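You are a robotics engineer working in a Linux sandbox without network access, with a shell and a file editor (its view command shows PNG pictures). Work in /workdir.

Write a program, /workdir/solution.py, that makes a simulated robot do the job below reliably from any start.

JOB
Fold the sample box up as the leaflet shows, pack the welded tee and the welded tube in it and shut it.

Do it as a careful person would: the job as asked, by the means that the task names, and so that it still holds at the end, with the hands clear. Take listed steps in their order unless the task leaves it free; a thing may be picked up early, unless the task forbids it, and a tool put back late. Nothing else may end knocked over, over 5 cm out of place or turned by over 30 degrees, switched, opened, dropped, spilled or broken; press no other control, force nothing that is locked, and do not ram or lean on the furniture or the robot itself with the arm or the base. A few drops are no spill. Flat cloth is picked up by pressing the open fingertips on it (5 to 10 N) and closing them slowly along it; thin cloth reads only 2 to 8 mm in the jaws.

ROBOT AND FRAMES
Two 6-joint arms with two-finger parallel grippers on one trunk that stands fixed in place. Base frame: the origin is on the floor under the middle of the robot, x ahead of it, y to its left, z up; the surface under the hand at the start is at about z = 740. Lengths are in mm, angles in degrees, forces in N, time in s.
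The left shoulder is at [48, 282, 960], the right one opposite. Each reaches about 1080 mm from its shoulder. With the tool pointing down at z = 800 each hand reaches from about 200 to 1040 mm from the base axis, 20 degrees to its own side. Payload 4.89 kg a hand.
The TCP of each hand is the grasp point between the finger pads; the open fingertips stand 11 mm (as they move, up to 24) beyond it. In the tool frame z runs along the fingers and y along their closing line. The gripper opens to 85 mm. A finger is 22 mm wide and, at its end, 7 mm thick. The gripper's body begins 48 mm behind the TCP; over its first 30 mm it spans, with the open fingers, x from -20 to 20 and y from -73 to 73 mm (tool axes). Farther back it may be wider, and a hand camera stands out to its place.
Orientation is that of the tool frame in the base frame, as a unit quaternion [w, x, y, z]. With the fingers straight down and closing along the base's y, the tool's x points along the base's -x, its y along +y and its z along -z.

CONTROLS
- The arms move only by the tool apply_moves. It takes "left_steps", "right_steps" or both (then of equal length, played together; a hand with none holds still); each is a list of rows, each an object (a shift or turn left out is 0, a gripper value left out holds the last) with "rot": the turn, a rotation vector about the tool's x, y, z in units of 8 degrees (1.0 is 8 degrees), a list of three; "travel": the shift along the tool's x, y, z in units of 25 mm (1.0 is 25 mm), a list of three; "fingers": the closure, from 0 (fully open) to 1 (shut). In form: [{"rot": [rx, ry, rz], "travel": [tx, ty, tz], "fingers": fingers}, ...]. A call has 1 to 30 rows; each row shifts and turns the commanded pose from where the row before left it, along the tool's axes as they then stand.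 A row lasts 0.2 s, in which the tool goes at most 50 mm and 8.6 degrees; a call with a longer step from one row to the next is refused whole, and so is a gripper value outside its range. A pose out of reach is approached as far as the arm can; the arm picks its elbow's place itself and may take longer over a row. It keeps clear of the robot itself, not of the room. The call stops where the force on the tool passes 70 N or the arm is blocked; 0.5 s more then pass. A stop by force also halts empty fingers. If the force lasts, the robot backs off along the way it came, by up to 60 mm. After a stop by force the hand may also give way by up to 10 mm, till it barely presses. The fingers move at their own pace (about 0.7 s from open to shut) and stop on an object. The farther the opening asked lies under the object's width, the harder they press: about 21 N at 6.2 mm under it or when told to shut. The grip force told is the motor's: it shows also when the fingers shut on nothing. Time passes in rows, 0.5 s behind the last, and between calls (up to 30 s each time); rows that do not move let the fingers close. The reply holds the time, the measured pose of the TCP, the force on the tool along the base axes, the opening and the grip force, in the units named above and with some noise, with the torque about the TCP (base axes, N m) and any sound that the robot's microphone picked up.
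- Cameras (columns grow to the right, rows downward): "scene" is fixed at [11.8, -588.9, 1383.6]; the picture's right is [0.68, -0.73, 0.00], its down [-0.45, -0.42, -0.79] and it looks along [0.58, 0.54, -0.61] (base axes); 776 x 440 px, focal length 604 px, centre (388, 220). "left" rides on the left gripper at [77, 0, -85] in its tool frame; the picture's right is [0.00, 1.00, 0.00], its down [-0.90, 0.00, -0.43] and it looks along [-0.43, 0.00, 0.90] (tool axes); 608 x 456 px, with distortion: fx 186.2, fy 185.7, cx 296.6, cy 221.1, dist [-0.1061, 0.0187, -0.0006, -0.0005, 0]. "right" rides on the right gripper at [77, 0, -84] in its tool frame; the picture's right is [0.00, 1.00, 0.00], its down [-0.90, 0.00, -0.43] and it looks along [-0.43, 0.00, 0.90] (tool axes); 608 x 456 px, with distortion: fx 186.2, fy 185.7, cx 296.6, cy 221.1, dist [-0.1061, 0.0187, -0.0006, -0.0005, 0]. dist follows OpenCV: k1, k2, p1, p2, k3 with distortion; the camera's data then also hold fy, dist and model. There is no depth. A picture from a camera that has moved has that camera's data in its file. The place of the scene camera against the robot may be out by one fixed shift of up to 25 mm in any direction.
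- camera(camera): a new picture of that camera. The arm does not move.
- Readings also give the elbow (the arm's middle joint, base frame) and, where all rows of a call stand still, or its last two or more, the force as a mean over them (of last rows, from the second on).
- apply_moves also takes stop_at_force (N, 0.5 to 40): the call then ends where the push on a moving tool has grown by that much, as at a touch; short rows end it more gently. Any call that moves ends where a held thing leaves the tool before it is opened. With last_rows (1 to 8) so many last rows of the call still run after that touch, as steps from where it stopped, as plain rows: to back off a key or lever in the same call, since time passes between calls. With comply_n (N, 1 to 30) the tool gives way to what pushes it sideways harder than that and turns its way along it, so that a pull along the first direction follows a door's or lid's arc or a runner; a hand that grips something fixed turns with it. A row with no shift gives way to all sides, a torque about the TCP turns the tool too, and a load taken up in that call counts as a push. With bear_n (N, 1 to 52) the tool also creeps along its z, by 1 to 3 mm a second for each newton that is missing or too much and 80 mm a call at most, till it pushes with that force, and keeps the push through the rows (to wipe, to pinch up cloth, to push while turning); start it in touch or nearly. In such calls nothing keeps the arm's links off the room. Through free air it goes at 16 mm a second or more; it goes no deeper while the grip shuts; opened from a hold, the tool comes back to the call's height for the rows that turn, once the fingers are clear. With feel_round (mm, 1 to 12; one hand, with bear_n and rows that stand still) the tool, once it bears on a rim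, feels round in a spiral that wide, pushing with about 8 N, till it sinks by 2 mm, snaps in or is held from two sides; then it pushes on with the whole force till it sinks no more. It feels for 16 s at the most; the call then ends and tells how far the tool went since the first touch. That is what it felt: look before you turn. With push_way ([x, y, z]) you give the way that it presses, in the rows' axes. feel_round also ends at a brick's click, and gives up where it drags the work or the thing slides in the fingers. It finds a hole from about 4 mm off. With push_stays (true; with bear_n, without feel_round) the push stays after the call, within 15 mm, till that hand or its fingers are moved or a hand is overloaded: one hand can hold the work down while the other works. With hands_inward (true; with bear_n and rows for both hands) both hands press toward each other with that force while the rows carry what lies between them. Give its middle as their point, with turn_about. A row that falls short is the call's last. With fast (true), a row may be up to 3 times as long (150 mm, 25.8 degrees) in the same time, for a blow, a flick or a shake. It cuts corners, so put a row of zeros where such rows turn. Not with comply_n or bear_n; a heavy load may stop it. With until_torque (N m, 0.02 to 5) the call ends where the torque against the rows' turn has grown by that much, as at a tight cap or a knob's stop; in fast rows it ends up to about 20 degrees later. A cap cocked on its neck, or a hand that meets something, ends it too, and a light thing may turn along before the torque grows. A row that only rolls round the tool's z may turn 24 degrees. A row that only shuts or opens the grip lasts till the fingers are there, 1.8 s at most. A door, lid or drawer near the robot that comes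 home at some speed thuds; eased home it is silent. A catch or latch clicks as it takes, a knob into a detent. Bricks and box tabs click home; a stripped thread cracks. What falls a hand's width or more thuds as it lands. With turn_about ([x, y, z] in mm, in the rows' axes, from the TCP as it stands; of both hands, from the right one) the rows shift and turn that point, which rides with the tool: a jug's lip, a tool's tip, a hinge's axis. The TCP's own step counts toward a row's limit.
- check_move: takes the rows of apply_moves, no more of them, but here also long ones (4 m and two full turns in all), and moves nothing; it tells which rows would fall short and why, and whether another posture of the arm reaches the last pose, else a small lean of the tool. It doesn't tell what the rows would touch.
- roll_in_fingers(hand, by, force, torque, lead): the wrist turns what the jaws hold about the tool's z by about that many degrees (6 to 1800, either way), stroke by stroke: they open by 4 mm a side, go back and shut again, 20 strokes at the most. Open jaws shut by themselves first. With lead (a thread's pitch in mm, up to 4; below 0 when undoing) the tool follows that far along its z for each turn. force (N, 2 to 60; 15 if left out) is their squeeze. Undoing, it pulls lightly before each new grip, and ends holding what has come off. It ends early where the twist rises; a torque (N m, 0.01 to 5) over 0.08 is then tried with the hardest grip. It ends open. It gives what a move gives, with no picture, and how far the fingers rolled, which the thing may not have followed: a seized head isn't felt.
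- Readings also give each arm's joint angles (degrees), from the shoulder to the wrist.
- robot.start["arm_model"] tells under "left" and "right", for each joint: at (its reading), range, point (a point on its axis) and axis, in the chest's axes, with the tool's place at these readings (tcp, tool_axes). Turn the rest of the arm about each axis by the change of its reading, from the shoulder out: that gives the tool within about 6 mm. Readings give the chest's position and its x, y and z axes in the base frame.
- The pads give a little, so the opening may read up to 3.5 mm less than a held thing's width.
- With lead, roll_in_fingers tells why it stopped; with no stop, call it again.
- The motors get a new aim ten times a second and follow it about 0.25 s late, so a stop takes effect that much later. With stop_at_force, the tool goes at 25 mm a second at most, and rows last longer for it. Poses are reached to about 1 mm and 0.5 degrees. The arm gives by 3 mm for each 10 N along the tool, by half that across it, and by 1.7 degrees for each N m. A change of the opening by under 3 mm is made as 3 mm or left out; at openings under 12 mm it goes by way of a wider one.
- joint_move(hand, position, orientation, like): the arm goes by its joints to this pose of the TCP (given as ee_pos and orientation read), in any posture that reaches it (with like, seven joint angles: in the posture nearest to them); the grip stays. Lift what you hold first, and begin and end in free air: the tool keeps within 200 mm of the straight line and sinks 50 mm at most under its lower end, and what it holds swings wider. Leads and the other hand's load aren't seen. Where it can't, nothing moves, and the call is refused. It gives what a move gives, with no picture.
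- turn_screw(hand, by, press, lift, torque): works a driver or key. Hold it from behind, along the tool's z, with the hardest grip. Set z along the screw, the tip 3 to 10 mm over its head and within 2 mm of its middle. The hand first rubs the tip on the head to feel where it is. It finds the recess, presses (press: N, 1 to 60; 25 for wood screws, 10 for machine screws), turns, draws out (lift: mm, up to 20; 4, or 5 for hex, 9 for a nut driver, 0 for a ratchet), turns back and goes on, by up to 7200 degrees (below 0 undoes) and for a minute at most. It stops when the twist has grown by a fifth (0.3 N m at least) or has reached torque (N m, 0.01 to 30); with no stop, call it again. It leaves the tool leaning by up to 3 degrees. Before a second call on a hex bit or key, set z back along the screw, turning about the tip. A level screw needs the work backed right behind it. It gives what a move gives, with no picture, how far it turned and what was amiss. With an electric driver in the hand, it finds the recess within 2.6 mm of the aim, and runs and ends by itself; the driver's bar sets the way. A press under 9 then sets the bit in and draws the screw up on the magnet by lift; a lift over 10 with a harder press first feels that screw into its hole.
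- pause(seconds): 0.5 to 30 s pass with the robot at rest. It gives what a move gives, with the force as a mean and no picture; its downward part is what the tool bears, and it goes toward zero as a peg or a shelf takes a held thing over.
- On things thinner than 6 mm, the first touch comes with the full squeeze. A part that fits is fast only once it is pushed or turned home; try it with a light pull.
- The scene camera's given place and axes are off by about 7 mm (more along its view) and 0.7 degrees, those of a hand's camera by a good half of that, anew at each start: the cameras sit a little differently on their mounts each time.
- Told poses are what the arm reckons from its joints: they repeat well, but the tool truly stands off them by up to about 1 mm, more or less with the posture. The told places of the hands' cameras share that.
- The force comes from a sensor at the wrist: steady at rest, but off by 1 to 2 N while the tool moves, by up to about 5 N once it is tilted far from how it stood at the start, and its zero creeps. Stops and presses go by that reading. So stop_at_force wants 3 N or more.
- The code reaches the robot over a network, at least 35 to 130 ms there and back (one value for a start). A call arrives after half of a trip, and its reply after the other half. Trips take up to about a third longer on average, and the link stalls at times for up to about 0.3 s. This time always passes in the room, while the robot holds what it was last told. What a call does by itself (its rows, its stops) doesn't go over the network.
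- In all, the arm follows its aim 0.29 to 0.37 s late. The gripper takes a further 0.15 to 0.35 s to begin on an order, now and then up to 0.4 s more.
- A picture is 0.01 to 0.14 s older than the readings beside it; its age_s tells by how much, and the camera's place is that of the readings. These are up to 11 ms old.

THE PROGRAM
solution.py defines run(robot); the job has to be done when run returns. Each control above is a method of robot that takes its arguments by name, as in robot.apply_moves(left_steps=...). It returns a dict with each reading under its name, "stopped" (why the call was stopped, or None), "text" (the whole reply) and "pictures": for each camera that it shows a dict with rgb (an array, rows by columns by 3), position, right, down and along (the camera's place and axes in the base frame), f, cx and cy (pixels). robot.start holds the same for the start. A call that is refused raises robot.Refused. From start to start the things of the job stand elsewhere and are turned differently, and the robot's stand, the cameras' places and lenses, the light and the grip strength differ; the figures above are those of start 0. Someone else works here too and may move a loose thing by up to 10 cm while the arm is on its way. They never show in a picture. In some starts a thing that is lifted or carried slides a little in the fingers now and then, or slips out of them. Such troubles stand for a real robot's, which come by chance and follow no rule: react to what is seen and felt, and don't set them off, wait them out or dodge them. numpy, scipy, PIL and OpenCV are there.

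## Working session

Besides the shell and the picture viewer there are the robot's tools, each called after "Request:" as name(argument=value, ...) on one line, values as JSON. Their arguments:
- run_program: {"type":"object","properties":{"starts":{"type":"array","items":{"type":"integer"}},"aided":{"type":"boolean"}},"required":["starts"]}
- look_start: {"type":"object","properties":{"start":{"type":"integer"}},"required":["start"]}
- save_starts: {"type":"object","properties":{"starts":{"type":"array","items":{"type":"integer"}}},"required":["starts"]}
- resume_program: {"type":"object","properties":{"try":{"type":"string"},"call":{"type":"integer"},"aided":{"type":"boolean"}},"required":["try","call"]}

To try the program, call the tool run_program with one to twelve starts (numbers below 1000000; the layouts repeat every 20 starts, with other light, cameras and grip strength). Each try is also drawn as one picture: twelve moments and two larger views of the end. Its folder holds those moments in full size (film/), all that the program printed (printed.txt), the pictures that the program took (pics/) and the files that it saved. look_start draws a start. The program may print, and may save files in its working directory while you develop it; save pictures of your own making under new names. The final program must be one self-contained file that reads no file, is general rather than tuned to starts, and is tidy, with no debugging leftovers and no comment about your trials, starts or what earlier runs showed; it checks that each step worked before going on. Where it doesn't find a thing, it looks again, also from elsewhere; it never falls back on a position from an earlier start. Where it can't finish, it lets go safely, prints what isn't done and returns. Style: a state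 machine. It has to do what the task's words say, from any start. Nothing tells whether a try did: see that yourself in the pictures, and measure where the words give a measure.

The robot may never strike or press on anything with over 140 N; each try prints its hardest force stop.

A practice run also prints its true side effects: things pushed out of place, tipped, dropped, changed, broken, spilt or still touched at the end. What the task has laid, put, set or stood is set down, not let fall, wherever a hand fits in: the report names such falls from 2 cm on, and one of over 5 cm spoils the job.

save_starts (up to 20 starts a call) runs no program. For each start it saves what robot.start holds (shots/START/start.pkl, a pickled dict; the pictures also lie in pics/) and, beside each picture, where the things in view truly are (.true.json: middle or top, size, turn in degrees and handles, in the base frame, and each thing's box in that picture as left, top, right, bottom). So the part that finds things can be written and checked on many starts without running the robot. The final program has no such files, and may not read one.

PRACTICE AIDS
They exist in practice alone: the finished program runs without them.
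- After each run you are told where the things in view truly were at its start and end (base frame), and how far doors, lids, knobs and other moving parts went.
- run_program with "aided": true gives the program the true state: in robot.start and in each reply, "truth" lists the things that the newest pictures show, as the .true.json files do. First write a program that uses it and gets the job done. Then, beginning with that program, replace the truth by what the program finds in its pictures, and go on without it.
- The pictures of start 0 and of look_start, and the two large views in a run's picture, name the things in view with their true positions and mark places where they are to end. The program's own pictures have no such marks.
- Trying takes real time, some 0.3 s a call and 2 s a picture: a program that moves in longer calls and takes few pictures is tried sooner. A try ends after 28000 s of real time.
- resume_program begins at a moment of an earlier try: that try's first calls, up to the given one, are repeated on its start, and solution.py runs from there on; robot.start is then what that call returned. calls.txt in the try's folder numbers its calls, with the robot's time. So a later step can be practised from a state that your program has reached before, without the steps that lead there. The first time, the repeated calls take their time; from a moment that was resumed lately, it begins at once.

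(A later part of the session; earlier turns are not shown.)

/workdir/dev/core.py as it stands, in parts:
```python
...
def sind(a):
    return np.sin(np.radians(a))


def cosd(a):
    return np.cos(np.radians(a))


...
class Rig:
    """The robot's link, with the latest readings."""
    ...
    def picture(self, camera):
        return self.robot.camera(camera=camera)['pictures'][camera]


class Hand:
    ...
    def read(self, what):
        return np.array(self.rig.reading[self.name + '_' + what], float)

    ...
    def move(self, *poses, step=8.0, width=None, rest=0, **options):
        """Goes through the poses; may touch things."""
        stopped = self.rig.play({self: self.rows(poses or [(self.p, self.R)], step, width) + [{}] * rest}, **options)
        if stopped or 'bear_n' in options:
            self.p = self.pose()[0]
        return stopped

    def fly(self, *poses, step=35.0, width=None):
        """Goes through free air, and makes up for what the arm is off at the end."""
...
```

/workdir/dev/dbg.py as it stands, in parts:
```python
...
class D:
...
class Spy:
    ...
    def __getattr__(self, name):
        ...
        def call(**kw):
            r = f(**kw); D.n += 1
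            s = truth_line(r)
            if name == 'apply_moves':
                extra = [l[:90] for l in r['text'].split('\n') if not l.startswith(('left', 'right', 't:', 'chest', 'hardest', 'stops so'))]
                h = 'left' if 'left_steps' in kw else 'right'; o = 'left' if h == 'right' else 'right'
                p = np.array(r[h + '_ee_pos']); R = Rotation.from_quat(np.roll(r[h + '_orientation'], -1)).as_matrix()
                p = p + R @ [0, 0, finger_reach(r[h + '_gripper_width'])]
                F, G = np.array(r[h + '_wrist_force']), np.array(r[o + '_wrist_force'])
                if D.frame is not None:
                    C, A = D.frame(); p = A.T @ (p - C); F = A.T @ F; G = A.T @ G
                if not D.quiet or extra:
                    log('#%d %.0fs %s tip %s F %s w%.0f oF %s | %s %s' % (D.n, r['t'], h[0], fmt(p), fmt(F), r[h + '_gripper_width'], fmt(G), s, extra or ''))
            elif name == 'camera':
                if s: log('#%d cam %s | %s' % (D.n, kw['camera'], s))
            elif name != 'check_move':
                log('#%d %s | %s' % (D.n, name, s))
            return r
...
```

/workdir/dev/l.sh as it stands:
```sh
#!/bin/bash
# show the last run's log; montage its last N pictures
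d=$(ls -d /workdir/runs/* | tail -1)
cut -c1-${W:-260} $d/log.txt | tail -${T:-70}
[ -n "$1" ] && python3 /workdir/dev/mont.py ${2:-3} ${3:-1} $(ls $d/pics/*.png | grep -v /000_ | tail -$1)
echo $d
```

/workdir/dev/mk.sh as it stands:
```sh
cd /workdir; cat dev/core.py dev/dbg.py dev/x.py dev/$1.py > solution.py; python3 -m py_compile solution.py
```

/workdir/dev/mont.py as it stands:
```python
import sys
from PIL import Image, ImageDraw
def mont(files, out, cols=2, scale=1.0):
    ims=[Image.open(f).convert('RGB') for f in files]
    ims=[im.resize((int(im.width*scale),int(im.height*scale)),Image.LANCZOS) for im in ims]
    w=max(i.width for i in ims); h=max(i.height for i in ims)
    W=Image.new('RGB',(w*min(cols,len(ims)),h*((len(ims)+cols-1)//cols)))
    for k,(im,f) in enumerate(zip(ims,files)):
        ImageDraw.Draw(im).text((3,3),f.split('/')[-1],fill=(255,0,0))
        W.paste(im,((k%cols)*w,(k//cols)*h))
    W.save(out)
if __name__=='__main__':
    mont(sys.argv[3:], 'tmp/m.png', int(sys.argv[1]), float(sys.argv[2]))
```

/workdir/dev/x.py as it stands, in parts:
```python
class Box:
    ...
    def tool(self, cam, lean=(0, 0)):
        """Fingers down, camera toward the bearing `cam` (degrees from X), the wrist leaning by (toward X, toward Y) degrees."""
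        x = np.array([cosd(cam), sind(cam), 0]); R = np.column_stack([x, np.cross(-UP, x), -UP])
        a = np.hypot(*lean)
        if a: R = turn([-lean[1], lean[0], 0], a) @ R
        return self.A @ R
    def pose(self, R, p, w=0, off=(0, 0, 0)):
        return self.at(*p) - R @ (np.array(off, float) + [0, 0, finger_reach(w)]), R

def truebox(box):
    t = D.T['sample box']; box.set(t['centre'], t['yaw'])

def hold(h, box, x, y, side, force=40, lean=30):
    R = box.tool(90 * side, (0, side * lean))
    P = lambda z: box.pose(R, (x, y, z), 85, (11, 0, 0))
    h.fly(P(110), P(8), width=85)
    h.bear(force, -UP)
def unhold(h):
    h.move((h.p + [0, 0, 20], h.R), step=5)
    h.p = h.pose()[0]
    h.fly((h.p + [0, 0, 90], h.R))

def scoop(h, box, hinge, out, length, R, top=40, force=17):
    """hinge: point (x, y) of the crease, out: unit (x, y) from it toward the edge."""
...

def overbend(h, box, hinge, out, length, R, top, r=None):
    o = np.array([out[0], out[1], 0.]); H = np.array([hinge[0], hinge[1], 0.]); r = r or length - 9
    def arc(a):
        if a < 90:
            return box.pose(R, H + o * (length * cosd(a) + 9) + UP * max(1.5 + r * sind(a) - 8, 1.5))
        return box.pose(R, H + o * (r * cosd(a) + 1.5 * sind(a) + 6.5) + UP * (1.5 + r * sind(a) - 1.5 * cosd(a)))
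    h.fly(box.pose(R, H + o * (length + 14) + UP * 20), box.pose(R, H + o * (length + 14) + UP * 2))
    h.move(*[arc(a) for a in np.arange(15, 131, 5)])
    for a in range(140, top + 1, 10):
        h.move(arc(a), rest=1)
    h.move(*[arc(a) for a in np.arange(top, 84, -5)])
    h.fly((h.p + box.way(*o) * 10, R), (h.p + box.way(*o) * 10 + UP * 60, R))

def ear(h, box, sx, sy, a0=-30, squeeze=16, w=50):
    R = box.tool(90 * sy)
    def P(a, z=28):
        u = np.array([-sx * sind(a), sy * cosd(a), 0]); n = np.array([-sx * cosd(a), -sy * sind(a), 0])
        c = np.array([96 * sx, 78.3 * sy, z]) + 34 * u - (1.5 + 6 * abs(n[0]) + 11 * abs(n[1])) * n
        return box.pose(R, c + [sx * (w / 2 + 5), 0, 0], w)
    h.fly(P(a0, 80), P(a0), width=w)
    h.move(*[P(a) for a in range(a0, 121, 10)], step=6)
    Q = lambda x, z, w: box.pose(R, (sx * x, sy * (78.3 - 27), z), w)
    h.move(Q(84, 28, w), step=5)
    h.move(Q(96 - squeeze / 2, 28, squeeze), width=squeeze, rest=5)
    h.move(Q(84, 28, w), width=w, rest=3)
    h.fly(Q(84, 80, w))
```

```bash
cd /workdir && dev/l.sh 3 3 1
```

```text
start lbe=-34 lfe=-34 LS=85 rbe=-10 rfe=-10 RS=80 @493,71,741/0/0
#1 79s l tip 0.1 25.0 14.4 F 0.0 -0.8 0.5 w85 oF 0.3 0.1 -0.3 | lbe=-34 lfe=-34 LS=85 rbe=-10 rfe=-10 RS=80 @493,71,741/0/0 
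#2 80s l tip -0.2 25.4 8.6 F -4.0 -0.5 21.1 w86 oF 0.1 0.0 -0.2 | lbe=-34 lfe=-34 LS=85 rbe=-10 rfe=-10 RS=80 @493,71,741/0/0 
#3 82s r tip 153.2 -101.0 29.7 F -1.8 -0.4 3.3 w50 oF -3.3 -1.5 19.9 | lbe=-34 lfe=-34 LS=85 rbe=-10 rfe=-10 RS=80 @493,71,741/0/0 
#4 83s r tip 153.6 -101.4 28.1 F -1.9 -0.3 3.1 w50 oF -3.5 -0.8 20.8 | lbe=-34 lfe=-34 LS=85 rbe=-10 rfe=-10 RS=80 @493,71,741/0/0 
#5 89s r tip 89.2 -73.5 29.7 F -0.1 -0.9 -0.2 w60 oF -4.6 2.2 20.7 | lbe=-34 lfe=-34 LS=85 rbe=-10 rfe=11 RS=80 @492,73,741/0/0 
#6 91s r tip 83.7 -51.7 26.4 F 0.0 -0.5 -0.2 w50 oF -4.4 2.0 20.6 | lbe=-34 lfe=-34 LS=85 rbe=-10 rfe=11 RS=80 @492,73,741/0/0 
#7 93s r tip 88.3 -52.2 26.6 F 0.2 -0.3 -0.8 w16 oF -4.0 2.0 20.6 | lbe=-34 lfe=-34 LS=85 rbe=-10 rfe=11 RS=85 @492,73,741/0/0 
#8 94s r tip 84.1 -51.7 26.8 F 0.5 -0.3 -0.1 w50 oF -3.9 1.8 20.7 | lbe=-34 lfe=-34 LS=85 rbe=-10 rfe=11 RS=80 @493,73,741/0/0 
#9 96s r tip 84.2 -51.3 78.8 F -0.2 -0.4 -0.9 w50 oF -3.4 2.1 20.0 | lbe=-34 lfe=-34 LS=85 rbe=-10 rfe=11 RS=80 @493,73,741/0/0 
#10 98s r tip -160.5 -89.9 28.3 F 0.2 -0.1 0.2 w50 oF -4.1 1.4 21.1 | lbe=-34 lfe=-34 LS=85 rbe=-10 rfe=11 RS=80 @493,73,741/0/0 
#11 105s r tip -89.3 -74.5 28.0 F 0.1 -1.8 0.0 w50 oF -2.0 2.0 20.3 | lbe=-34 lfe=117 LS=91 rbe=-10 rfe=11 RS=80 @493,73,741/0/0 
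#12 107s r tip -83.9 -52.3 28.1 F 0.2 -1.3 -0.1 w50 oF -1.8 2.2 20.2 | lbe=-34 lfe=136 LS=85 rbe=-10 rfe=11 RS=80 @493,73,741/0/0 
#13 109s r tip -87.6 -52.0 27.6 F 0.3 0.1 -0.5 w16 oF -2.0 2.1 20.2 | lbe=-34 lfe=161 LS=87 rbe=-10 rfe=11 RS=80 @493,73,741/0/0 
#14 110s r tip -83.8 -52.2 27.3 F 0.4 -0.3 0.2 w50 oF -1.9 1.9 20.5 | lbe=-34 lfe=136 LS=86 rbe=-10 rfe=11 RS=80 @493,73,741/0/0 
#15 111s r tip -83.6 -52.1 79.7 F 0.1 -0.4 -0.6 w50 oF -1.7 2.1 20.2 | lbe=-34 lfe=87 LS=81 rbe=-10 rfe=11 RS=80 @493,73,741/0/0 
#16 cam right | lbe=-34 lfe=87 LS=81 rbe=-10 rfe=11 RS=80 @493,73,741/0/0
#17 113s l tip -0.2 24.9 21.2 F 0.1 -0.8 0.0 w85 oF 0.0 -0.4 -0.8 | lbe=-34 lfe=87 LS=81 rbe=-10 rfe=11 RS=80 @493,73,741/0/0 
#18 114s l tip -0.2 25.4 111.8 F -0.3 -0.2 -0.6 w85 oF 0.1 -0.1 -0.7 | lbe=-34 lfe=87 LS=81 rbe=-10 rfe=11 RS=80 @493,73,741/0/0 
#19 116s l tip 0.3 200.5 164.1 F -0.7 -0.3 -0.2 w85 oF 0.2 -0.2 -0.3 | lbe=-34 lfe=87 LS=81 rfe=11 RS=80 @493,73,741/0/0 
#20 119s r tip 0.4 3.5 12.7 F 1.7 0.4 0.7 w85 oF -0.5 -0.4 -0.3 | lbe=-34 lfe=87 LS=81 rbe=-10 rfe=11 RS=80 @493,73,741/0/0 
#21 120s r tip 0.7 3.6 8.6 F -2.7 -0.7 19.0 w86 oF -0.8 -0.3 -0.5 | lbe=-34 lfe=87 LS=81 rbe=-10 rfe=11 RS=80 @493,73,741/0/0 
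#22 123s l tip 153.7 101.1 29.7 F -0.4 0.4 -0.2 w50 oF -3.0 -0.8 20.2 | lbe=-34 lfe=87 LS=81 rbe=-10 rfe=11 RS=80 @493,73,741/0/0 
#23 124s l tip 153.3 102.2 27.6 F -0.3 0.0 -0.4 w50 oF -2.5 -0.8 19.7 | lbe=-34 lfe=87 LS=81 rbe=-10 rfe=11 RS=80 @493,73,741/0/0 
#24 129s l tip 91.4 79.0 28.9 F 4.3 14.0 1.1 w54 oF -1.6 -9.3 19.2 | lbe=-34 lfe=87 LS=81 rbe=5 rfe=11 RS=100 @492,66,741/-3/0 
#25 131s l tip 84.1 51.9 28.0 F -0.1 -0.3 -0.2 w51 oF -3.8 -6.8 20.1 | lbe=-35 lfe=87 LS=82 rbe=5 rfe=10 RS=80 @491,64,741/-5/0 
#26 133s l tip 88.3 52.2 27.9 F 0.9 0.6 -0.9 w16 oF -3.5 -6.5 20.2 | lbe=-35 lfe=87 LS=82 rbe=5 rfe=10 RS=93 @491,65,741/-5/0 
#27 134s l tip 84.0 52.2 27.6 F 0.0 0.0 -0.2 w50 oF -3.2 -5.9 20.1 | lbe=-35 lfe=87 LS=82 rbe=5 rfe=10 RS=80 @491,65,741/-5/0 
#28 136s l tip 84.1 52.2 80.0 F -0.2 0.5 -0.7 w50 oF -2.7 -5.8 20.0 | lbe=-35 lfe=87 LS=82 rbe=5 rfe=10 RS=80 @491,65,741/-5/0 
#29 138s l tip -160.7 90.6 28.2 F -0.3 -0.4 0.2 w50 oF -2.3 -3.5 20.3 | lbe=-35 lfe=87 LS=82 rbe=5 rfe=10 RS=80 @492,65,741/-5/0 
#30 145s l tip -89.2 74.6 27.9 F -0.2 0.8 -0.7 w50 oF -1.7 -4.1 20.0 | lbe=125 lfe=87 LS=88 rbe=5 rfe=10 RS=80 @492,65,741/-5/0 
#31 146s l tip -83.5 52.9 28.2 F 0.0 0.3 0.2 w50 oF -1.9 -3.6 19.9 | lbe=139 lfe=87 LS=84 rbe=5 rfe=10 RS=80 @492,65,741/-5/0 
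#32 148s l tip -87.8 52.1 27.9 F 0.1 0.2 0.0 w16 oF -1.7 -3.6 20.2 | lbe=164 lfe=87 LS=83 rbe=5 rfe=10 RS=80 @492,65,741/-5/0 
#33 150s l tip -83.7 53.0 28.1 F 0.3 0.2 -0.3 w50 oF -1.6 -3.9 19.9 | lbe=139 lfe=87 LS=83 rbe=5 rfe=10 RS=80 @492,65,741/-5/0 
#34 151s l tip -84.4 52.8 79.8 F 0.0 0.0 -0.5 w50 oF -1.6 -3.6 19.5 | lbe=88 lfe=87 LS=78 rbe=5 rfe=10 RS=80 @492,65,741/-5/0 
#35 152s l tip -83.1 51.4 80.0 F 0.0 -0.3 -0.7 w50 oF -1.7 -3.2 19.8 | lbe=87 lfe=87 LS=78 rbe=5 rfe=10 RS=80 @492,65,741/-5/0 
#36 cam left | lbe=87 lfe=87 LS=78 rbe=5 rfe=10 RS=80 @492,65,741/-5/0
#37 154s r tip 0.2 3.9 19.0 F 1.1 0.3 -0.1 w85 oF 0.1 -0.1 -0.6 | lbe=87 lfe=87 LS=78 rbe=5 rfe=10 RS=80 @492,65,741/-5/0 ['stopped in row 4 (right hand): the held thing left the tool; the commanded pose is now the']
#38 155s r tip 0.1 3.7 108.9 F 1.1 0.5 -0.1 w85 oF 0.0 -0.2 -0.5 | lbe=87 lfe=87 LS=78 rbe=5 rfe=10 RS=80 @492,65,741/-5/0 
#39 cam right | lbe=87 lfe=87 LS=78 rbe=5 rfe=10 RS=80 @492,65,741/-5/0
/workdir/runs/015_start1
```

```bash
cd /workdir && ls runs/015_start1/film; python3 dev/mont.py 2 1 $(ls runs/015_start1/film/*.png | sed -n '7p;8p;10p;11p'); sed -n 36,44p runs/015_start1/calls.txt | cut -c1-250
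```

```text
00_0s.png
01_12s.png
02_27s.png
03_43s.png
04_56s.png
05_73s.png
06_79s.png
07_95s.png
08_111s.png
09_129s.png
10_147s.png
11_155s.png
36 78.7 s apply_moves
37 80.3 s apply_moves
38 82.0 s apply_moves
39 83.0 s apply_moves
40 89.2 s apply_moves
41 91.0 s apply_moves
42 93.0 s apply_moves
43 94.5 s apply_moves
44 95.7 s apply_moves
```

View /workdir/tmp/m.png

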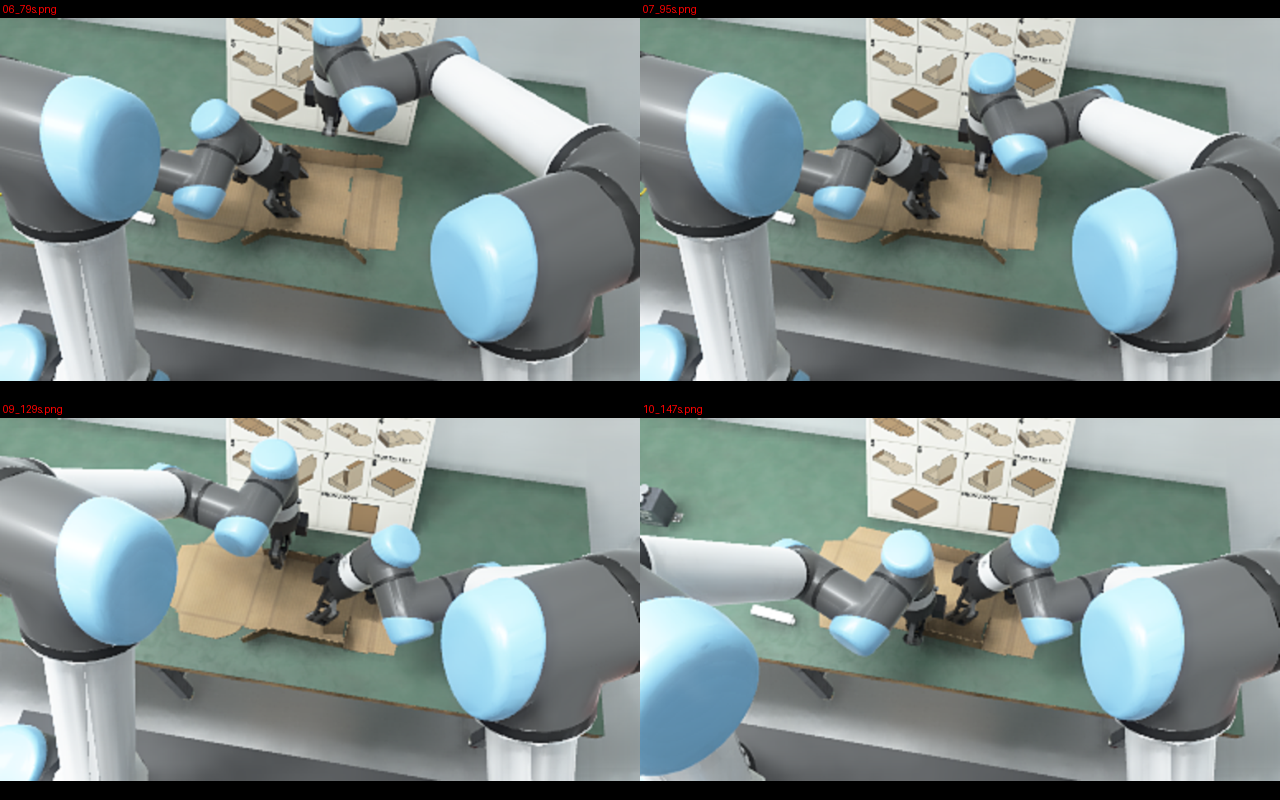

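```bash
cd /workdir && python3 - <<'E'
s=open('dev/x.py').read()
s=s.replace("""    for a in range(140, top + 1, 10):
        h.move(arc(a), rest=1)
""","""    h.move(*[arc(a) for a in np.arange(135, top + 1, 5)], rest=1)
    if wait: h.rig.robot.pause(seconds=wait)
""").replace("top, r=None):","top, r=None, wait=0):")
s=s.replace("def P(a, z=28)","def P(a, z=7)").replace("Q(84, 28","Q(84, 7").replace("/ 2, 28,","/ 2, 7,").replace("96 * sx","94 * sx")
s=s.replace("h.fly(Q(84, 80, w))","h.fly(Q(84, 80, w), step=12)")
open('dev/x.py','w').write(s)
E
cat > dev/e10.py <<'E'
def run(robot):
    rig = Rig(Spy(robot)); L, Rr = rig.hands['left'], rig.hands['right']
    box = Box((0, 0), 0); truebox(box); D.frame = lambda: (box.C, box.A)
    R = box.tool(-90)
    D.quiet = True
    hold(L, box, 0, 35, 1)
    for s in (-1, 1):
        truebox(box)
        scoop(Rr, box, (91.5 * s, -10), (s, 0), 49.5, R)
        truebox(box); D.quiet = False
        overbend(Rr, box, (91.5 * s, -20), (s, 0), 49.5, R, 145, wait=20 if s < 0 else 0)
        D.quiet = True
    D.quiet = False
    truebox(box)
    ear(Rr, box, 1, -1, -20)
    ear(Rr, box, -1, -1, -20)
    rig.picture('right')
    unhold(L)
    D.quiet = True
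    L.fly(box.pose(box.tool(90), (0, 200, 150)))
    hold(Rr, box, 0, -5, -1, 20)
    truebox(box)
    ear(L, box, 1, 1, -20)
    ear(L, box, -1, 1, -20)
    rig.picture('left')
    unhold(Rr)
    rig.picture('right')
E
dev/mk.sh e10
```

```text
(no output)
```

Request:
run_program(starts=[1], aided=true)

```text
start 1: the program ran to its end; ended at 161 s after 61 calls; force stops 0; side effects: none; picture: runs/016_start1/film.png
truly, at the start (base frame, mm): sample box middle [491.0, 70.0, 741.0], turned 0.0 degrees; welded tee middle [471.0, -298.0, 750.0], turned 55.0 degrees; sample box inside top [491.0, 72.0, 743.0], turned 0.0 degrees; welded tube middle [393.0, 436.0, 750.0], turned -96.0 degrees; sample box lid flap middle [489.0, 374.0, 741.0], turned to 0.0 degrees (shut 90.0, open 0.0); sample box inner wall middle [492.0, -91.0, 741.0], turned to 0.0 degrees (shut 90.0, open 0.0); sample box wall top middle [492.0, -64.0, 741.0], turned to -0.0 degrees (shut 90.0, open 0.0); sample box right front ear middle [608.0, -36.0, 741.0], turned to -0.0 degrees (shut 90.0, open 0.0); sample box front wall middle [492.0, -36.0, 741.0], turned to -0.0 degrees (shut 90.0, open 0.0); sample box right lid wing middle [596.0, 281.0, 741.0], turned to 0.0 degrees (shut 90.0, open 0.0); sample box lid middle [490.0, 278.0, 741.0], turned to 0.0 degrees (shut 90.0, open 0.0); leaflet middle [762.0, 90.0, 873.0], turned -91.0 degrees; sample box right side middle [607.0, 71.0, 741.0], turned to 0.0 degrees (shut 90.0, open 0.0); sample box left front ear middle [376.0, -38.0, 741.0], turned to -0.0 degrees (shut 90.0, open 0.0); sample box left lid wing middle [384.0, 280.0, 741.0], turned to 0.0 degrees (shut 90.0, open 0.0); sample box right back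 ear middle [606.0, 177.0, 741.0], turned to 0.0 degrees (shut 90.0, open 0.0)
truly, at the end (base frame, mm): sample box middle [501.0, 52.0, 741.0], turned -7.0 degrees; welded tee middle [471.0, -298.0, 750.0], turned 55.0 degrees; sample box inside top [501.0, 54.0, 743.0], turned -7.0 degrees; welded tube middle [393.0, 436.0, 750.0], turned -96.0 degrees; sample box left back ear middle [435.0, 138.0, 775.0], turned to 93.5 degrees (shut 90.0, open 0.0); sample box left side middle [400.0, 65.0, 764.0], turned to 66.0 degrees (shut 90.0, open 0.0); sample box back wall middle [514.0, 157.0, 742.0], turned to 0.1 degrees (shut 90.0, open 0.0); sample box right side middle [609.0, 38.0, 758.0], turned to 43.6 degrees (shut 90.0, open 0.0); sample box front wall middle [487.0, -53.0, 742.0], turned to 0.2 degrees (shut 90.0, open 0.0); sample box left front ear middle [386.0, -41.0, 764.0], turned to -1.2 degrees (shut 90.0, open 0.0); sample box left lid wing middle [423.0, 274.0, 742.0], turned to 0.1 degrees (shut 90.0, open 0.0); sample box right back ear middle [622.0, 143.0, 759.0], turned to 1.2 degrees (shut 90.0, open 0.0); sample box wall top middle [483.0, -81.0, 742.0], turned to -0.0 degrees (shut 90.0, open 0.0); sample box right front ear middle [595.0, -69.0, 759.0], turned to 1.1 degrees (shut 90.0, open 0.0); sample box lid middle [528.0, 257.0, 742.0], turned to -0.1 degrees (shut 90.0, open 0.0); sample box inner wall middle [480.0, -108.0, 742.0], turned to 0.0 degrees (shut 90.0, open 0.0)
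truly, parts that move: sample box lid flap turns from 90 (shut) to 0 (open) degrees: 0 at the start, 0 to 0 on the way, 0 at the end; sample box inner wall turns from 90 (shut) to 0 (open) degrees: 0 at the start, 0 to 0.1 on the way, 0 at the end; sample box wall top turns from 90 (shut) to 0 (open) degrees: -0 at the start, -0 to -0 on the way, -0 at the end; sample box right front ear turns from 90 (shut) to 0 (open) degrees: -0 at the start, -1.7 to 4.7 on the way, 1.1 at the end; sample box front wall turns from 90 (shut) to 0 (open) degrees: -0 at the start, -0 to 0.2 on the way, 0.2 at the end; sample box right lid wing turns from 90 (shut) to 0 (open) degrees: 0 at the start, 0 to 0 on the way, -0 at the end; sample box lid turns from 90 (shut) to 0 (open) degrees: 0 at the start, -0.4 to 0 on the way, -0.1 at the end; sample box right side turns from 90 (shut) to 0 (open) degrees: 0 at the start, 0 to 105.6 on the way, 43.6 at the end
```

```bash
cd /workdir && dev/l.sh 3 3 1
```

```text
start  @491,70,741/0/0
#8 21s r tip -155.1 -20.4 2.3 F 0.3 -0.1 0.4 w0 oF -2.0 -0.7 41.2 | LS=16 @494,71,741/1/0 
#9 27s r tip -84.1 -20.4 39.7 F -32.6 -6.3 20.5 w0 oF 12.1 0.4 38.7 | LS=113 @495,71,741/1/0 
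#10 28s r tip -79.5 -20.4 38.6 F -44.8 -8.4 36.8 w0 oF 22.0 -0.6 37.5 | LS=116 @497,72,741/2/0 
#11 pause | lbe=-3 lfe=-3 LS=136 @497,72,741/2/0
#12 53s r tip -104.9 -20.1 33.8 F 0.4 -0.2 0.5 w0 oF 9.2 0.0 41.8 | lbe=-2 lfe=-2 LS=135 @497,72,741/2/0 
#13 54s r tip -115.2 -20.0 93.5 F 0.3 -0.1 -0.4 w0 oF 9.1 0.4 41.5 | lbe=-2 lfe=-2 LS=135 @497,72,741/2/0 
#19 68s r tip 155.1 -19.7 2.0 F -0.2 0.3 0.2 w0 oF 0.0 0.7 40.8 | lbe=-2 lfe=-2 LS=135 RS=18 @493,72,741/1/0 
#20 74s r tip 86.6 -21.6 42.1 F 32.6 -1.7 9.1 w0 oF -12.6 -0.2 42.8 | lbe=-2 lfe=-2 LS=135 RS=105 @489,72,741/0/0 
#21 76s r tip 84.2 -21.8 42.2 F 42.7 -5.7 22.9 w0 oF -18.0 1.2 41.7 | lbe=-2 lfe=-2 LS=135 RS=106 @487,72,741/0/0 
#22 79s r tip 105.0 -19.8 34.6 F 1.7 -0.3 1.1 w0 oF -12.0 1.0 39.2 | LS=132 RS=83 @487,72,741/0/0 
#23 82s r tip 115.3 -19.2 93.7 F 0.1 -0.1 -0.3 w0 oF -10.5 0.8 38.9 | LS=132 RS=59 @487,72,741/0/0 
#24 84s r tip 147.0 -106.2 9.5 F 1.7 1.1 3.8 w53 oF -9.3 0.5 38.1 | LS=132 rfe=-2 RS=24 @487,72,741/0/0 
#25 86s r tip 146.4 -106.5 7.5 F 0.2 0.2 5.9 w53 oF -9.5 0.4 38.4 | LS=132 rfe=-2 RS=24 @487,72,741/0/0 
#26 91s r tip 90.5 -80.0 8.9 F 6.4 -21.2 7.0 w53 oF -6.7 9.2 37.6 | LS=131 rfe=5 RS=67 @490,75,741/2/0 
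#27 92s r tip 83.4 -51.9 5.5 F 2.2 -1.5 0.7 w50 oF -6.4 10.3 39.7 | LS=131 RS=77 @491,76,741/3/0 
#28 94s r tip 90.0 -51.8 5.5 F 6.1 -1.2 0.0 w18 oF -6.1 8.8 39.9 | LS=131 RS=90 @490,75,741/2/0 
#29 96s r tip 83.5 -51.4 5.5 F 1.8 -1.1 0.4 w51 oF -6.3 8.4 39.6 | LS=131 RS=76 @490,75,741/2/0 
#30 98s r tip 84.0 -50.7 78.0 F 0.1 -0.5 -0.8 w50 oF -5.6 7.9 39.6 | LS=131 RS=54 @490,75,741/2/0 
#31 99s r tip 83.1 -51.6 80.0 F 0.5 -0.5 -0.8 w50 oF -5.3 7.2 39.1 | LS=131 RS=54 @490,75,741/2/0 
#32 102s r tip -146.5 -106.5 7.4 F 0.1 -0.1 0.1 w50 oF -5.1 7.0 39.3 | LS=131 RS=54 @491,75,741/2/0 
#33 107s r tip -87.9 -74.5 8.3 F -2.6 -3.2 3.0 w53 oF -6.1 6.4 39.4 | LS=135 RS=54 @491,75,741/2/0 
#34 110s r tip -84.8 -52.9 8.9 F -3.2 -3.4 2.1 w54 oF -6.2 6.3 39.4 | lbe=-2 lfe=-2 LS=135 RS=54 @491,75,741/2/0 
#35 112s r tip -89.2 -51.9 7.2 F -2.0 -0.6 0.2 w16 oF -5.8 6.0 39.2 | LS=134 RS=54 @491,74,741/2/0 
#36 113s r tip -85.7 -52.0 7.9 F -4.6 -1.8 1.5 w53 oF -4.3 5.2 38.6 | lbe=-3 lfe=-3 LS=136 RS=54 @492,74,741/2/0 
#37 115s r tip -83.8 -52.4 79.7 F -0.1 -0.3 -0.9 w50 oF -4.3 5.1 38.9 | lbe=-3 lfe=-3 LS=135 RS=54 @492,74,741/2/0 
#38 cam right | lbe=-2 lfe=-3 LS=135 RS=54 @492,74,741/2/0
#39 117s l tip 4.2 23.9 12.7 F -0.9 -0.7 1.4 w85 oF -0.2 -0.4 -0.5 | LS=118 RS=54 @496,74,741/2/0 ['stopped in row 4 (left hand): the held thing left the tool; the commanded pose is now the ']
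#40 118s l tip 3.7 24.0 102.5 F -0.8 -0.2 0.0 w85 oF -0.2 -0.6 -0.4 | LS=81 RS=54 @497,74,741/2/0 
#58 cam left | lbe=94 LS=66 RS=44 @501,52,741/-7/0
#59 159s r tip -10.6 1.8 17.6 F 1.1 0.2 -0.4 w85 oF 0.0 0.3 -0.4 | lbe=94 LS=66 RS=44 @501,52,741/-7/0 ['stopped in row 4 (right hand): the held thing left the tool; the commanded pose is now the']
#61 cam right | lbe=94 LS=66 RS=44 @501,52,741/-7/0
/workdir/runs/016_start1
```

```bash
cd /workdir && python3 - <<'E'
s=open('dev/e10.py').read()
s=s.replace("""    hold(L, box, 0, 35, 1)
    for s in (-1, 1):
""","""    for s in (-1, 1):
        hold(L, box, -20 * s, 35, 1)
""").replace("""        D.quiet = True
    D.quiet = False
""","""        D.quiet = True
        unhold(L)
    hold(L, box, 0, 35, 1, 20)
    D.quiet = False
""")
open('dev/e10.py','w').write(s)
E
dev/mk.sh e10
```

```text
(no output)
```

Request:
run_program(starts=[1], aided=true)

```text
start 1: the program ran to its end; ended at 174 s after 70 calls; force stops 0; side effects: none; picture: runs/017_start1/film.png
truly, at the start (base frame, mm): sample box middle [491.0, 70.0, 741.0], turned 0.0 degrees; welded tee middle [471.0, -298.0, 750.0], turned 55.0 degrees; sample box inside top [491.0, 72.0, 743.0], turned 0.0 degrees; welded tube middle [393.0, 436.0, 750.0], turned -96.0 degrees; sample box lid flap middle [489.0, 374.0, 741.0], turned to 0.0 degrees (shut 90.0, open 0.0); sample box inner wall middle [492.0, -91.0, 741.0], turned to 0.0 degrees (shut 90.0, open 0.0); sample box wall top middle [492.0, -64.0, 741.0], turned to -0.0 degrees (shut 90.0, open 0.0); sample box right front ear middle [608.0, -36.0, 741.0], turned to -0.0 degrees (shut 90.0, open 0.0); sample box front wall middle [492.0, -36.0, 741.0], turned to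 -0.0 degrees (shut 90.0, open 0.0); sample box right lid wing middle [596.0, 281.0, 741.0], turned to 0.0 degrees (shut 90.0, open 0.0); sample box lid middle [490.0, 278.0, 741.0], turned to 0.0 degrees (shut 90.0, open 0.0); leaflet middle [762.0, 90.0, 873.0], turned -91.0 degrees; sample box right side middle [607.0, 71.0, 741.0], turned to 0.0 degrees (shut 90.0, open 0.0); sample box left front ear middle [376.0, -38.0, 741.0], turned to -0.0 degrees (shut 90.0, open 0.0); sample box left lid wing middle [384.0, 280.0, 741.0], turned to 0.0 degrees (shut 90.0, open 0.0); sample box right back ear middle [606.0, 177.0, 741.0], turned to 0.0 degrees (shut 90.0, open 0.0)
truly, at the end (base frame, mm): sample box middle [487.0, 115.0, 741.0], turned -15.0 degrees; welded tee middle [471.0, -298.0, 750.0], turned 55.0 degrees; sample box inside top [488.0, 117.0, 743.0], turned -15.0 degrees; welded tube middle [393.0, 436.0, 750.0], turned -96.0 degrees; sample box left side middle [396.0, 140.0, 766.0], turned to 82.7 degrees (shut 90.0, open 0.0); sample box left back ear middle [423.0, 242.0, 766.0], turned to -1.2 degrees (shut 90.0, open 0.0); sample box front wall middle [460.0, 13.0, 742.0], turned to 0.5 degrees (shut 90.0, open 0.0); sample box right side middle [585.0, 89.0, 764.0], turned to 66.1 degrees (shut 90.0, open 0.0); sample box right front ear middle [557.0, -14.0, 764.0], turned to 1.1 degrees (shut 90.0, open 0.0); sample box back wall middle [515.0, 218.0, 742.0], turned to 0.0 degrees (shut 90.0, open 0.0); sample box wall top middle [453.0, -14.0, 742.0], turned to -0.2 degrees (shut 90.0, open 0.0); sample box right back ear middle [581.0, 170.0, 775.0], turned to 93.0 degrees (shut 90.0, open 0.0); sample box left front ear middle [368.0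, 36.0, 766.0], turned to -1.2 degrees (shut 90.0, open 0.0); sample box inner wall middle [446.0, -41.0, 743.0], turned to 1.1 degrees (shut 90.0, open 0.0); sample box left lid wing middle [439.0, 346.0, 742.0], turned to 0.1 degrees (shut 90.0, open 0.0); sample box lid middle [541.0, 316.0, 742.0], turned to -0.0 degrees (shut 90.0, open 0.0)
truly, parts that move: sample box lid flap turns from 90 (shut) to 0 (open) degrees: 0 at the start, 0 to 0 on the way, 0 at the end; sample box inner wall turns from 90 (shut) to 0 (open) degrees: 0 at the start, 0 to 1.4 on the way, 1.1 at the end; sample box wall top turns from 90 (shut) to 0 (open) degrees: -0 at the start, -0.2 to 1 on the way, -0.2 at the end; sample box right front ear turns from 90 (shut) to 0 (open) degrees: -0 at the start, -5.3 to 10.8 on the way, 1.1 at the end; sample box front wall turns from 90 (shut) to 0 (open) degrees: -0 at the start, -3 to 1 on the way, 0.5 at the end; sample box right lid wing turns from 90 (shut) to 0 (open) degrees: 0 at the start, 0 to 0 on the way, 0 at the end; sample box lid turns from 90 (shut) to 0 (open) degrees: 0 at the start, -0.2 to 0 on the way, -0 at the end; sample box right side turns from 90 (shut) to 0 (open) degrees: 0 at the start, 0 to 137.5 on the way, 66.1 at the end
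```

```bash
cd /workdir && W=170 dev/l.sh 3 3 1
```

```text
start  @491,70,741/0/0
#8 21s r tip -155.2 -20.1 1.8 F 0.1 -0.2 0.5 w0 oF -0.8 -0.8 39.9 | LS=16 @494,70,741/1/0 
#9 27s r tip -74.5 -19.8 33.9 F -3.6 -0.8 1.2 w0 oF -0.6 -1.1 39.8 | LS=128 @494,71,741/1/0 
#10 29s r tip -67.8 -19.6 27.9 F -5.7 0.1 4.4 w0 oF -0.3 -1.1 39.6 | lbe=-8 lfe=-8 LS=138 @494,71,741/1/0 
#11 pause | lbe=-9 lfe=-9 LS=139 @495,71,741/1/0
#12 53s r tip -105.1 -20.2 33.3 F 0.1 -0.2 0.3 w0 oF -0.3 -0.8 40.0 | LS=90 @495,71,741/1/0 
#13 54s r tip -115.0 -20.0 94.1 F -0.1 0.1 -0.4 w0 oF -0.4 -0.6 39.9 | LS=83 @495,71,741/1/0 
#23 76s r tip 154.9 -20.6 2.1 F 0.0 -0.3 0.4 w0 oF -5.2 -1.2 39.3 | LS=83 RS=17 @493,71,741/0/0 
#24 82s r tip 74.6 -20.7 34.6 F 3.1 -0.9 0.7 w0 oF -5.4 -1.1 39.5 | LS=83 RS=127 @493,71,741/0/0 
#25 83s r tip 67.8 -20.6 29.2 F 5.2 -1.7 3.5 w0 oF -5.2 -1.2 39.3 | LS=83 rbe=-5 rfe=-5 RS=138 @493,71,741/0/0 
#26 87s r tip 104.8 -20.3 34.1 F 0.5 -0.2 0.7 w0 oF -5.1 -1.3 39.6 | LS=83 RS=91 @493,71,741/0/0 
#27 88s r tip 115.1 -20.0 94.1 F 0.0 -0.1 -0.4 w0 oF -4.2 -1.0 39.0 | LS=83 RS=73 @493,71,741/0/0 
#32 96s r tip 146.1 -106.8 8.7 F -1.2 -0.4 4.3 w50 oF -3.3 -0.6 21.2 | LS=83 rfe=3 RS=73 @493,71,741/0/0 
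#33 97s r tip 146.1 -106.7 8.4 F -0.6 -0.9 7.4 w50 oF -3.0 -0.6 20.6 | LS=83 rfe=3 RS=73 @493,71,741/0/0 
#34 102s r tip 93.1 -80.3 10.5 F 11.8 -21.1 11.1 w51 oF -13.5 11.6 18.1 | FW=-3 LS=83 rfe=11 RS=111 @484,86,742/-8/1 
#35 104s r tip 88.5 -60.9 10.6 F 9.0 -28.5 12.9 w51 oF -7.6 16.8 19.4 | FW=-2 LS=83 rfe=10 RS=107 @483,111,742/-13/0 
#36 106s r tip 88.5 -56.3 9.3 F -2.1 -16.6 11.9 w16 oF 0.7 6.8 21.1 | LS=83 rfe=3 RS=93 @483,114,741/-11/0 
#37 108s r tip 90.2 -55.0 9.9 F 16.8 -9.6 9.0 w49 oF -11.9 8.8 18.6 | LS=82 rfe=2 RS=102 @481,117,741/-13/0 
#38 110s r tip 84.1 -51.4 78.8 F 0.1 -0.5 -0.7 w50 oF -3.0 3.9 18.8 | LS=82 RS=73 @481,118,741/-14/0 
#39 114s r tip -146.2 -106.7 7.0 F 0.1 0.1 -0.2 w50 oF -2.9 3.5 18.5 | LS=82 RS=73 @481,118,741/-14/0 
#40 119s r tip -87.5 -74.1 6.1 F 0.1 -0.6 -0.5 w50 oF -2.8 3.4 18.9 | LS=82 RS=73 @481,117,741/-14/0 
#41 121s r tip -84.3 -52.1 7.0 F 0.3 -0.7 -0.3 w50 oF -2.6 2.9 18.9 | LS=82 RS=73 @481,117,741/-14/0 
#42 123s r tip -87.4 -51.6 6.4 F 0.5 -0.4 -0.6 w16 oF -2.6 3.1 18.9 | LS=82 RS=73 @481,117,741/-14/0 
#43 124s r tip -83.5 -52.1 7.4 F -0.1 -0.3 -0.2 w50 oF -2.5 3.0 19.2 | LS=82 RS=73 @481,117,741/-14/0 
#44 126s r tip -83.8 -52.2 79.9 F -0.3 -0.6 -0.6 w51 oF -2.5 3.0 19.0 | LS=82 RS=73 @481,117,741/-14/0 
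#45 cam right | LS=82 RS=73 @481,117,741/-14/0
#46 128s l tip -0.4 25.4 19.2 F -0.1 -0.7 -0.3 w85 oF -0.2 -0.6 -0.7 | LS=82 RS=73 @481,117,741/-14/0 ['stopped in row 4 (left hand): the held thing left the tool; the co
#47 130s l tip -0.6 25.8 109.3 F 0.3 -0.2 0.2 w85 oF 0.1 -0.5 -0.7 | LS=82 RS=73 @481,117,741/-14/0 
#67 cam left | LS=83 rbe=93 RS=66 @487,115,741/-15/0
#68 172s r tip 21.9 -38.5 18.0 F 1.1 1.0 0.2 w85 oF -0.6 0.4 -0.2 | LS=83 rbe=93 RS=66 @487,115,741/-15/0 ['stopped in row 4 (right hand): the held thing left the tool; t
#70 cam right | LS=83 rbe=93 RS=66 @487,115,741/-15/0
/workdir/runs/017_start1
```

```bash
cd /workdir && python3 - <<'E'
s=open('dev/x.py').read()
s=s[:s.index('def ear(')]
s=s.replace("    if wait: h.rig.robot.pause(seconds=wait)\n","    for _ in range(wait): h.rig.robot.pause(seconds=30)\n")
s+='''def ear(h, box, sx, sy, top=155, w=45):
    R = box.tool(90 * sy)
    def P(a, z=None, out=0):
        u = np.array([-sx * sind(a), sy * cosd(a), 0]); n = np.array([-sx * cosd(a), -sy * sind(a), 0])
        z = np.interp(a, [70, 120], [6.5, 18]) if z is None else z
        r = np.interp(a, [20, 70], [42, 34])
        c = np.array([91.5 * sx + out * sx, 78.3 * sy, z]) + r * u - (1.5 + 3.5 * abs(n[0]) + 11 * abs(n[1])) * n
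        return box.pose(R, c - [sx * (w / 2 + 3.5), 0, 0], w)
    h.fly(P(0, 80, 22), P(0, None, 22), width=w)
    h.move(*[P(a) for a in range(0, 41, 10)], step=5)
    h.move(*[P(a) for a in range(50, top + 1, 5)], step=6, rest=2)
    h.move(*[P(a) for a in range(top, 69, -10)], step=6)
    h.fly(P(70, 80))
'''
open('dev/x.py','w').write(s)
s=open('dev/e10.py').read()
s=s.replace("145, wait=20 if s < 0 else 0","140, wait=2 if s < 0 else 1").replace(", -20)\n",")\n")
open('dev/e10.py','w').write(s)
s=open('dev/dbg.py').read()
s=s.replace("l[:90] for l","l[:60] for l")
open('dev/dbg.py','w').write(s)
E
dev/mk.sh e10
```

```text
(no output)
```

Request:
run_program(starts=[1], aided=true)

```text
start 1: the program ran to its end; ended at 244 s after 63 calls; force stops 0; side effects: none; picture: runs/018_start1/film.png
truly, at the start (base frame, mm): sample box middle [491.0, 70.0, 741.0], turned 0.0 degrees; welded tee middle [471.0, -298.0, 750.0], turned 55.0 degrees; sample box inside top [491.0, 72.0, 743.0], turned 0.0 degrees; welded tube middle [393.0, 436.0, 750.0], turned -96.0 degrees; sample box lid flap middle [489.0, 374.0, 741.0], turned to 0.0 degrees (shut 90.0, open 0.0); sample box inner wall middle [492.0, -91.0, 741.0], turned to 0.0 degrees (shut 90.0, open 0.0); sample box wall top middle [492.0, -64.0, 741.0], turned to -0.0 degrees (shut 90.0, open 0.0); sample box right front ear middle [608.0, -36.0, 741.0], turned to -0.0 degrees (shut 90.0, open 0.0); sample box front wall middle [492.0, -36.0, 741.0], turned to -0.0 degrees (shut 90.0, open 0.0); sample box right lid wing middle [596.0, 281.0, 741.0], turned to 0.0 degrees (shut 90.0, open 0.0); sample box lid middle [490.0, 278.0, 741.0], turned to 0.0 degrees (shut 90.0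, open 0.0); leaflet middle [762.0, 90.0, 873.0], turned -91.0 degrees; sample box right side middle [607.0, 71.0, 741.0], turned to 0.0 degrees (shut 90.0, open 0.0); sample box left front ear middle [376.0, -38.0, 741.0], turned to -0.0 degrees (shut 90.0, open 0.0); sample box left lid wing middle [384.0, 280.0, 741.0], turned to 0.0 degrees (shut 90.0, open 0.0); sample box right back ear middle [606.0, 177.0, 741.0], turned to 0.0 degrees (shut 90.0, open 0.0)
truly, at the end (base frame, mm): sample box middle [494.0, 71.0, 741.0], turned 0.0 degrees; welded tee middle [471.0, -298.0, 750.0], turned 55.0 degrees; sample box inside top [494.0, 73.0, 743.0], turned 0.0 degrees; welded tube middle [393.0, 436.0, 750.0], turned -96.0 degrees; sample box left back ear middle [422.0, 153.0, 772.0], turned to 80.0 degrees (shut 90.0, open 0.0); sample box back wall middle [494.0, 177.0, 742.0], turned to 0.1 degrees (shut 90.0, open 0.0); sample box right back ear middle [566.0, 154.0, 772.0], turned to 80.4 degrees (shut 90.0, open 0.0); sample box right side middle [592.0, 71.0, 765.0], turned to 74.2 degrees (shut 90.0, open 0.0); sample box left side middle [396.0, 70.0, 765.0], turned to 74.2 degrees (shut 90.0, open 0.0); sample box right front ear middle [565.0, -12.0, 773.0], turned to 80.1 degrees (shut 90.0, open 0.0); sample box left front ear middle [424.0, -13.0, 773.0], turned to 80.0 degrees (shut 90.0, open 0.0); sample box lid middle [493.0, 278.0, 742.0], turned to -0.1 degrees (shut 90.0, open 0.0); sample box front wall middle [495.0, -35.0, 742.0], turned to 0.1 degrees (shut 90.0, open 0.0); sample box left lid wing middle [387.0, 281.0, 742.0], turned to -0.0 degrees (shut 90.0, open 0.0); sample box wall top middle [495.0, -63.0, 742.0], turned to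 -0.0 degrees (shut 90.0, open 0.0); sample box inner wall middle [495.0, -91.0, 742.0], turned to -0.0 degrees (shut 90.0, open 0.0)
truly, parts that move: sample box lid flap turns from 90 (shut) to 0 (open) degrees: 0 at the start, 0 to 0 on the way, 0 at the end; sample box inner wall turns from 90 (shut) to 0 (open) degrees: 0 at the start, 0 to 0 on the way, -0 at the end; sample box wall top turns from 90 (shut) to 0 (open) degrees: -0 at the start, -0 to -0 on the way, -0 at the end; sample box right front ear turns from 90 (shut) to 0 (open) degrees: -0 at the start, -2 to 151.7 on the way, 80.1 at the end; sample box front wall turns from 90 (shut) to 0 (open) degrees: -0 at the start, -0 to 0.1 on the way, 0.1 at the end; sample box right lid wing turns from 90 (shut) to 0 (open) degrees: 0 at the start, 0 to 0 on the way, -0 at the end; sample box lid turns from 90 (shut) to 0 (open) degrees: 0 at the start, -0.2 to 0 on the way, -0.1 at the end; sample box right side turns from 90 (shut) to 0 (open) degrees: 0 at the start, 0 to 135.3 on the way, 74.2 at the end
```

```bash
cd /workdir && W=170 dev/l.sh 3 3 1
```

```text
start  @491,70,741/0/0
#8 21s r tip -155.2 -20.1 1.8 F 0.1 -0.2 0.5 w0 oF -0.8 -0.8 39.9 | LS=16 @494,70,741/1/0 
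#9 27s r tip -74.5 -19.8 33.9 F -3.6 -0.8 1.2 w0 oF -0.6 -1.1 39.8 | LS=128 @494,71,741/1/0 
#10 28s r tip -69.5 -19.5 29.6 F -3.7 -1.1 3.4 w0 oF -0.5 -0.7 40.1 | lbe=-2 lfe=-2 LS=136 @494,71,741/1/0 
#11 pause | lbe=-3 lfe=-3 LS=136 @495,71,741/1/0
#12 pause | lbe=-3 lfe=-3 LS=136 @495,71,741/1/0
#13 93s r tip -105.6 -20.1 34.0 F 0.1 -0.3 0.2 w0 oF -0.3 -1.0 39.5 | LS=90 @495,71,741/1/0 
#14 94s r tip -115.4 -20.2 93.8 F 0.1 -0.1 -0.4 w0 oF -0.2 -0.5 39.4 | LS=81 @495,71,741/1/0 
#24 116s r tip 154.4 -20.7 2.6 F 0.3 -0.5 0.2 w0 oF -4.9 -1.0 39.3 | LS=81 RS=17 @493,71,741/0/0 
#25 122s r tip 74.7 -20.9 35.1 F 3.2 -1.8 1.6 w0 oF -4.6 -1.0 39.4 | LS=81 RS=127 @493,71,741/0/0 
#26 123s r tip 69.2 -21.0 30.8 F 3.1 -1.2 2.9 w0 oF -4.5 -0.8 39.2 | LS=81 RS=135 @493,71,741/0/0 
#27 pause | LS=81 rbe=-2 rfe=-2 RS=135 @494,71,741/0/0
#28 157s r tip 107.2 -20.3 44.0 F 2.0 -2.6 18.5 w0 oF -3.0 -1.5 38.0 | LS=81 RS=85 @494,71,741/0/0 
#29 158s r tip 115.2 -20.4 94.8 F 0.4 -0.6 -0.6 w0 oF -4.0 -0.8 40.0 | LS=81 RS=78 @494,71,741/0/0 
#34 167s r tip 92.2 -120.6 7.3 F 0.0 -0.4 0.1 w45 oF -3.8 -1.5 20.8 | LS=81 RS=78 @494,71,741/0/0 
#35 171s r tip 49.4 -115.8 7.9 F 1.9 -0.9 -1.2 w46 oF -3.5 -1.1 20.6 | LS=81 rfe=38 RS=89 @494,71,741/0/0 
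#36 176s r tip 43.0 -51.7 19.2 F -0.2 -0.7 -0.4 w45 oF -3.1 -1.2 20.8 | LS=81 rfe=152 RS=74 @494,71,741/0/0 
#37 180s r tip 36.3 -100.4 8.5 F 0.0 -0.3 -0.3 w45 oF -2.9 -1.4 20.1 | LS=81 rfe=81 RS=73 @494,71,741/0/0 
#38 182s r tip 37.9 -102.2 80.8 F 0.5 -0.3 -1.0 w45 oF -2.8 -1.1 20.3 | LS=81 rfe=80 RS=73 @494,71,741/0/0 
#39 184s r tip -92.4 -120.5 7.6 F 0.5 -0.4 0.5 w45 oF -2.8 -1.3 20.4 | LS=81 rfe=80 RS=73 @494,71,741/0/0 
#40 187s r tip -49.4 -115.8 7.7 F -0.4 -1.9 -0.7 w46 oF -2.6 -1.4 20.4 | lfe=39 LS=89 rfe=80 RS=73 @494,71,741/0/0 
#41 193s r tip -42.3 -51.7 18.8 F 0.7 -0.6 0.0 w45 oF -2.4 -1.0 20.4 | lfe=151 LS=74 rfe=80 RS=73 @494,71,741/0/0 
#42 197s r tip -35.3 -100.4 8.4 F 0.3 0.1 -0.2 w45 oF -2.4 -1.1 20.7 | lfe=82 LS=74 rfe=80 RS=73 @494,71,741/0/0 
#43 198s r tip -37.8 -102.1 80.6 F 0.0 -0.4 -0.6 w46 oF -2.3 -1.0 20.2 | lfe=80 LS=74 rfe=80 RS=73 @494,71,741/0/0 
#44 cam right | lfe=80 LS=74 rfe=80 RS=73 @494,71,741/0/0
#45 200s l tip -1.3 25.6 21.3 F 0.0 -0.5 -0.2 w85 oF 0.0 -0.3 -0.5 | lfe=80 LS=74 rfe=80 RS=73 @494,71,741/0/0 
#46 202s l tip -1.3 25.9 111.7 F -0.7 -0.6 -0.1 w85 oF 0.3 -0.5 -0.4 | lfe=80 LS=74 rfe=80 RS=73 @494,71,741/0/0 
#60 cam left | lbe=80 lfe=80 LS=74 rbe=80 rfe=80 RS=74 @494,71,741/0/0
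#63 cam right | lbe=80 lfe=80 LS=74 rbe=80 rfe=80 RS=74 @494,71,741/0/0
/workdir/runs/018_start1
```

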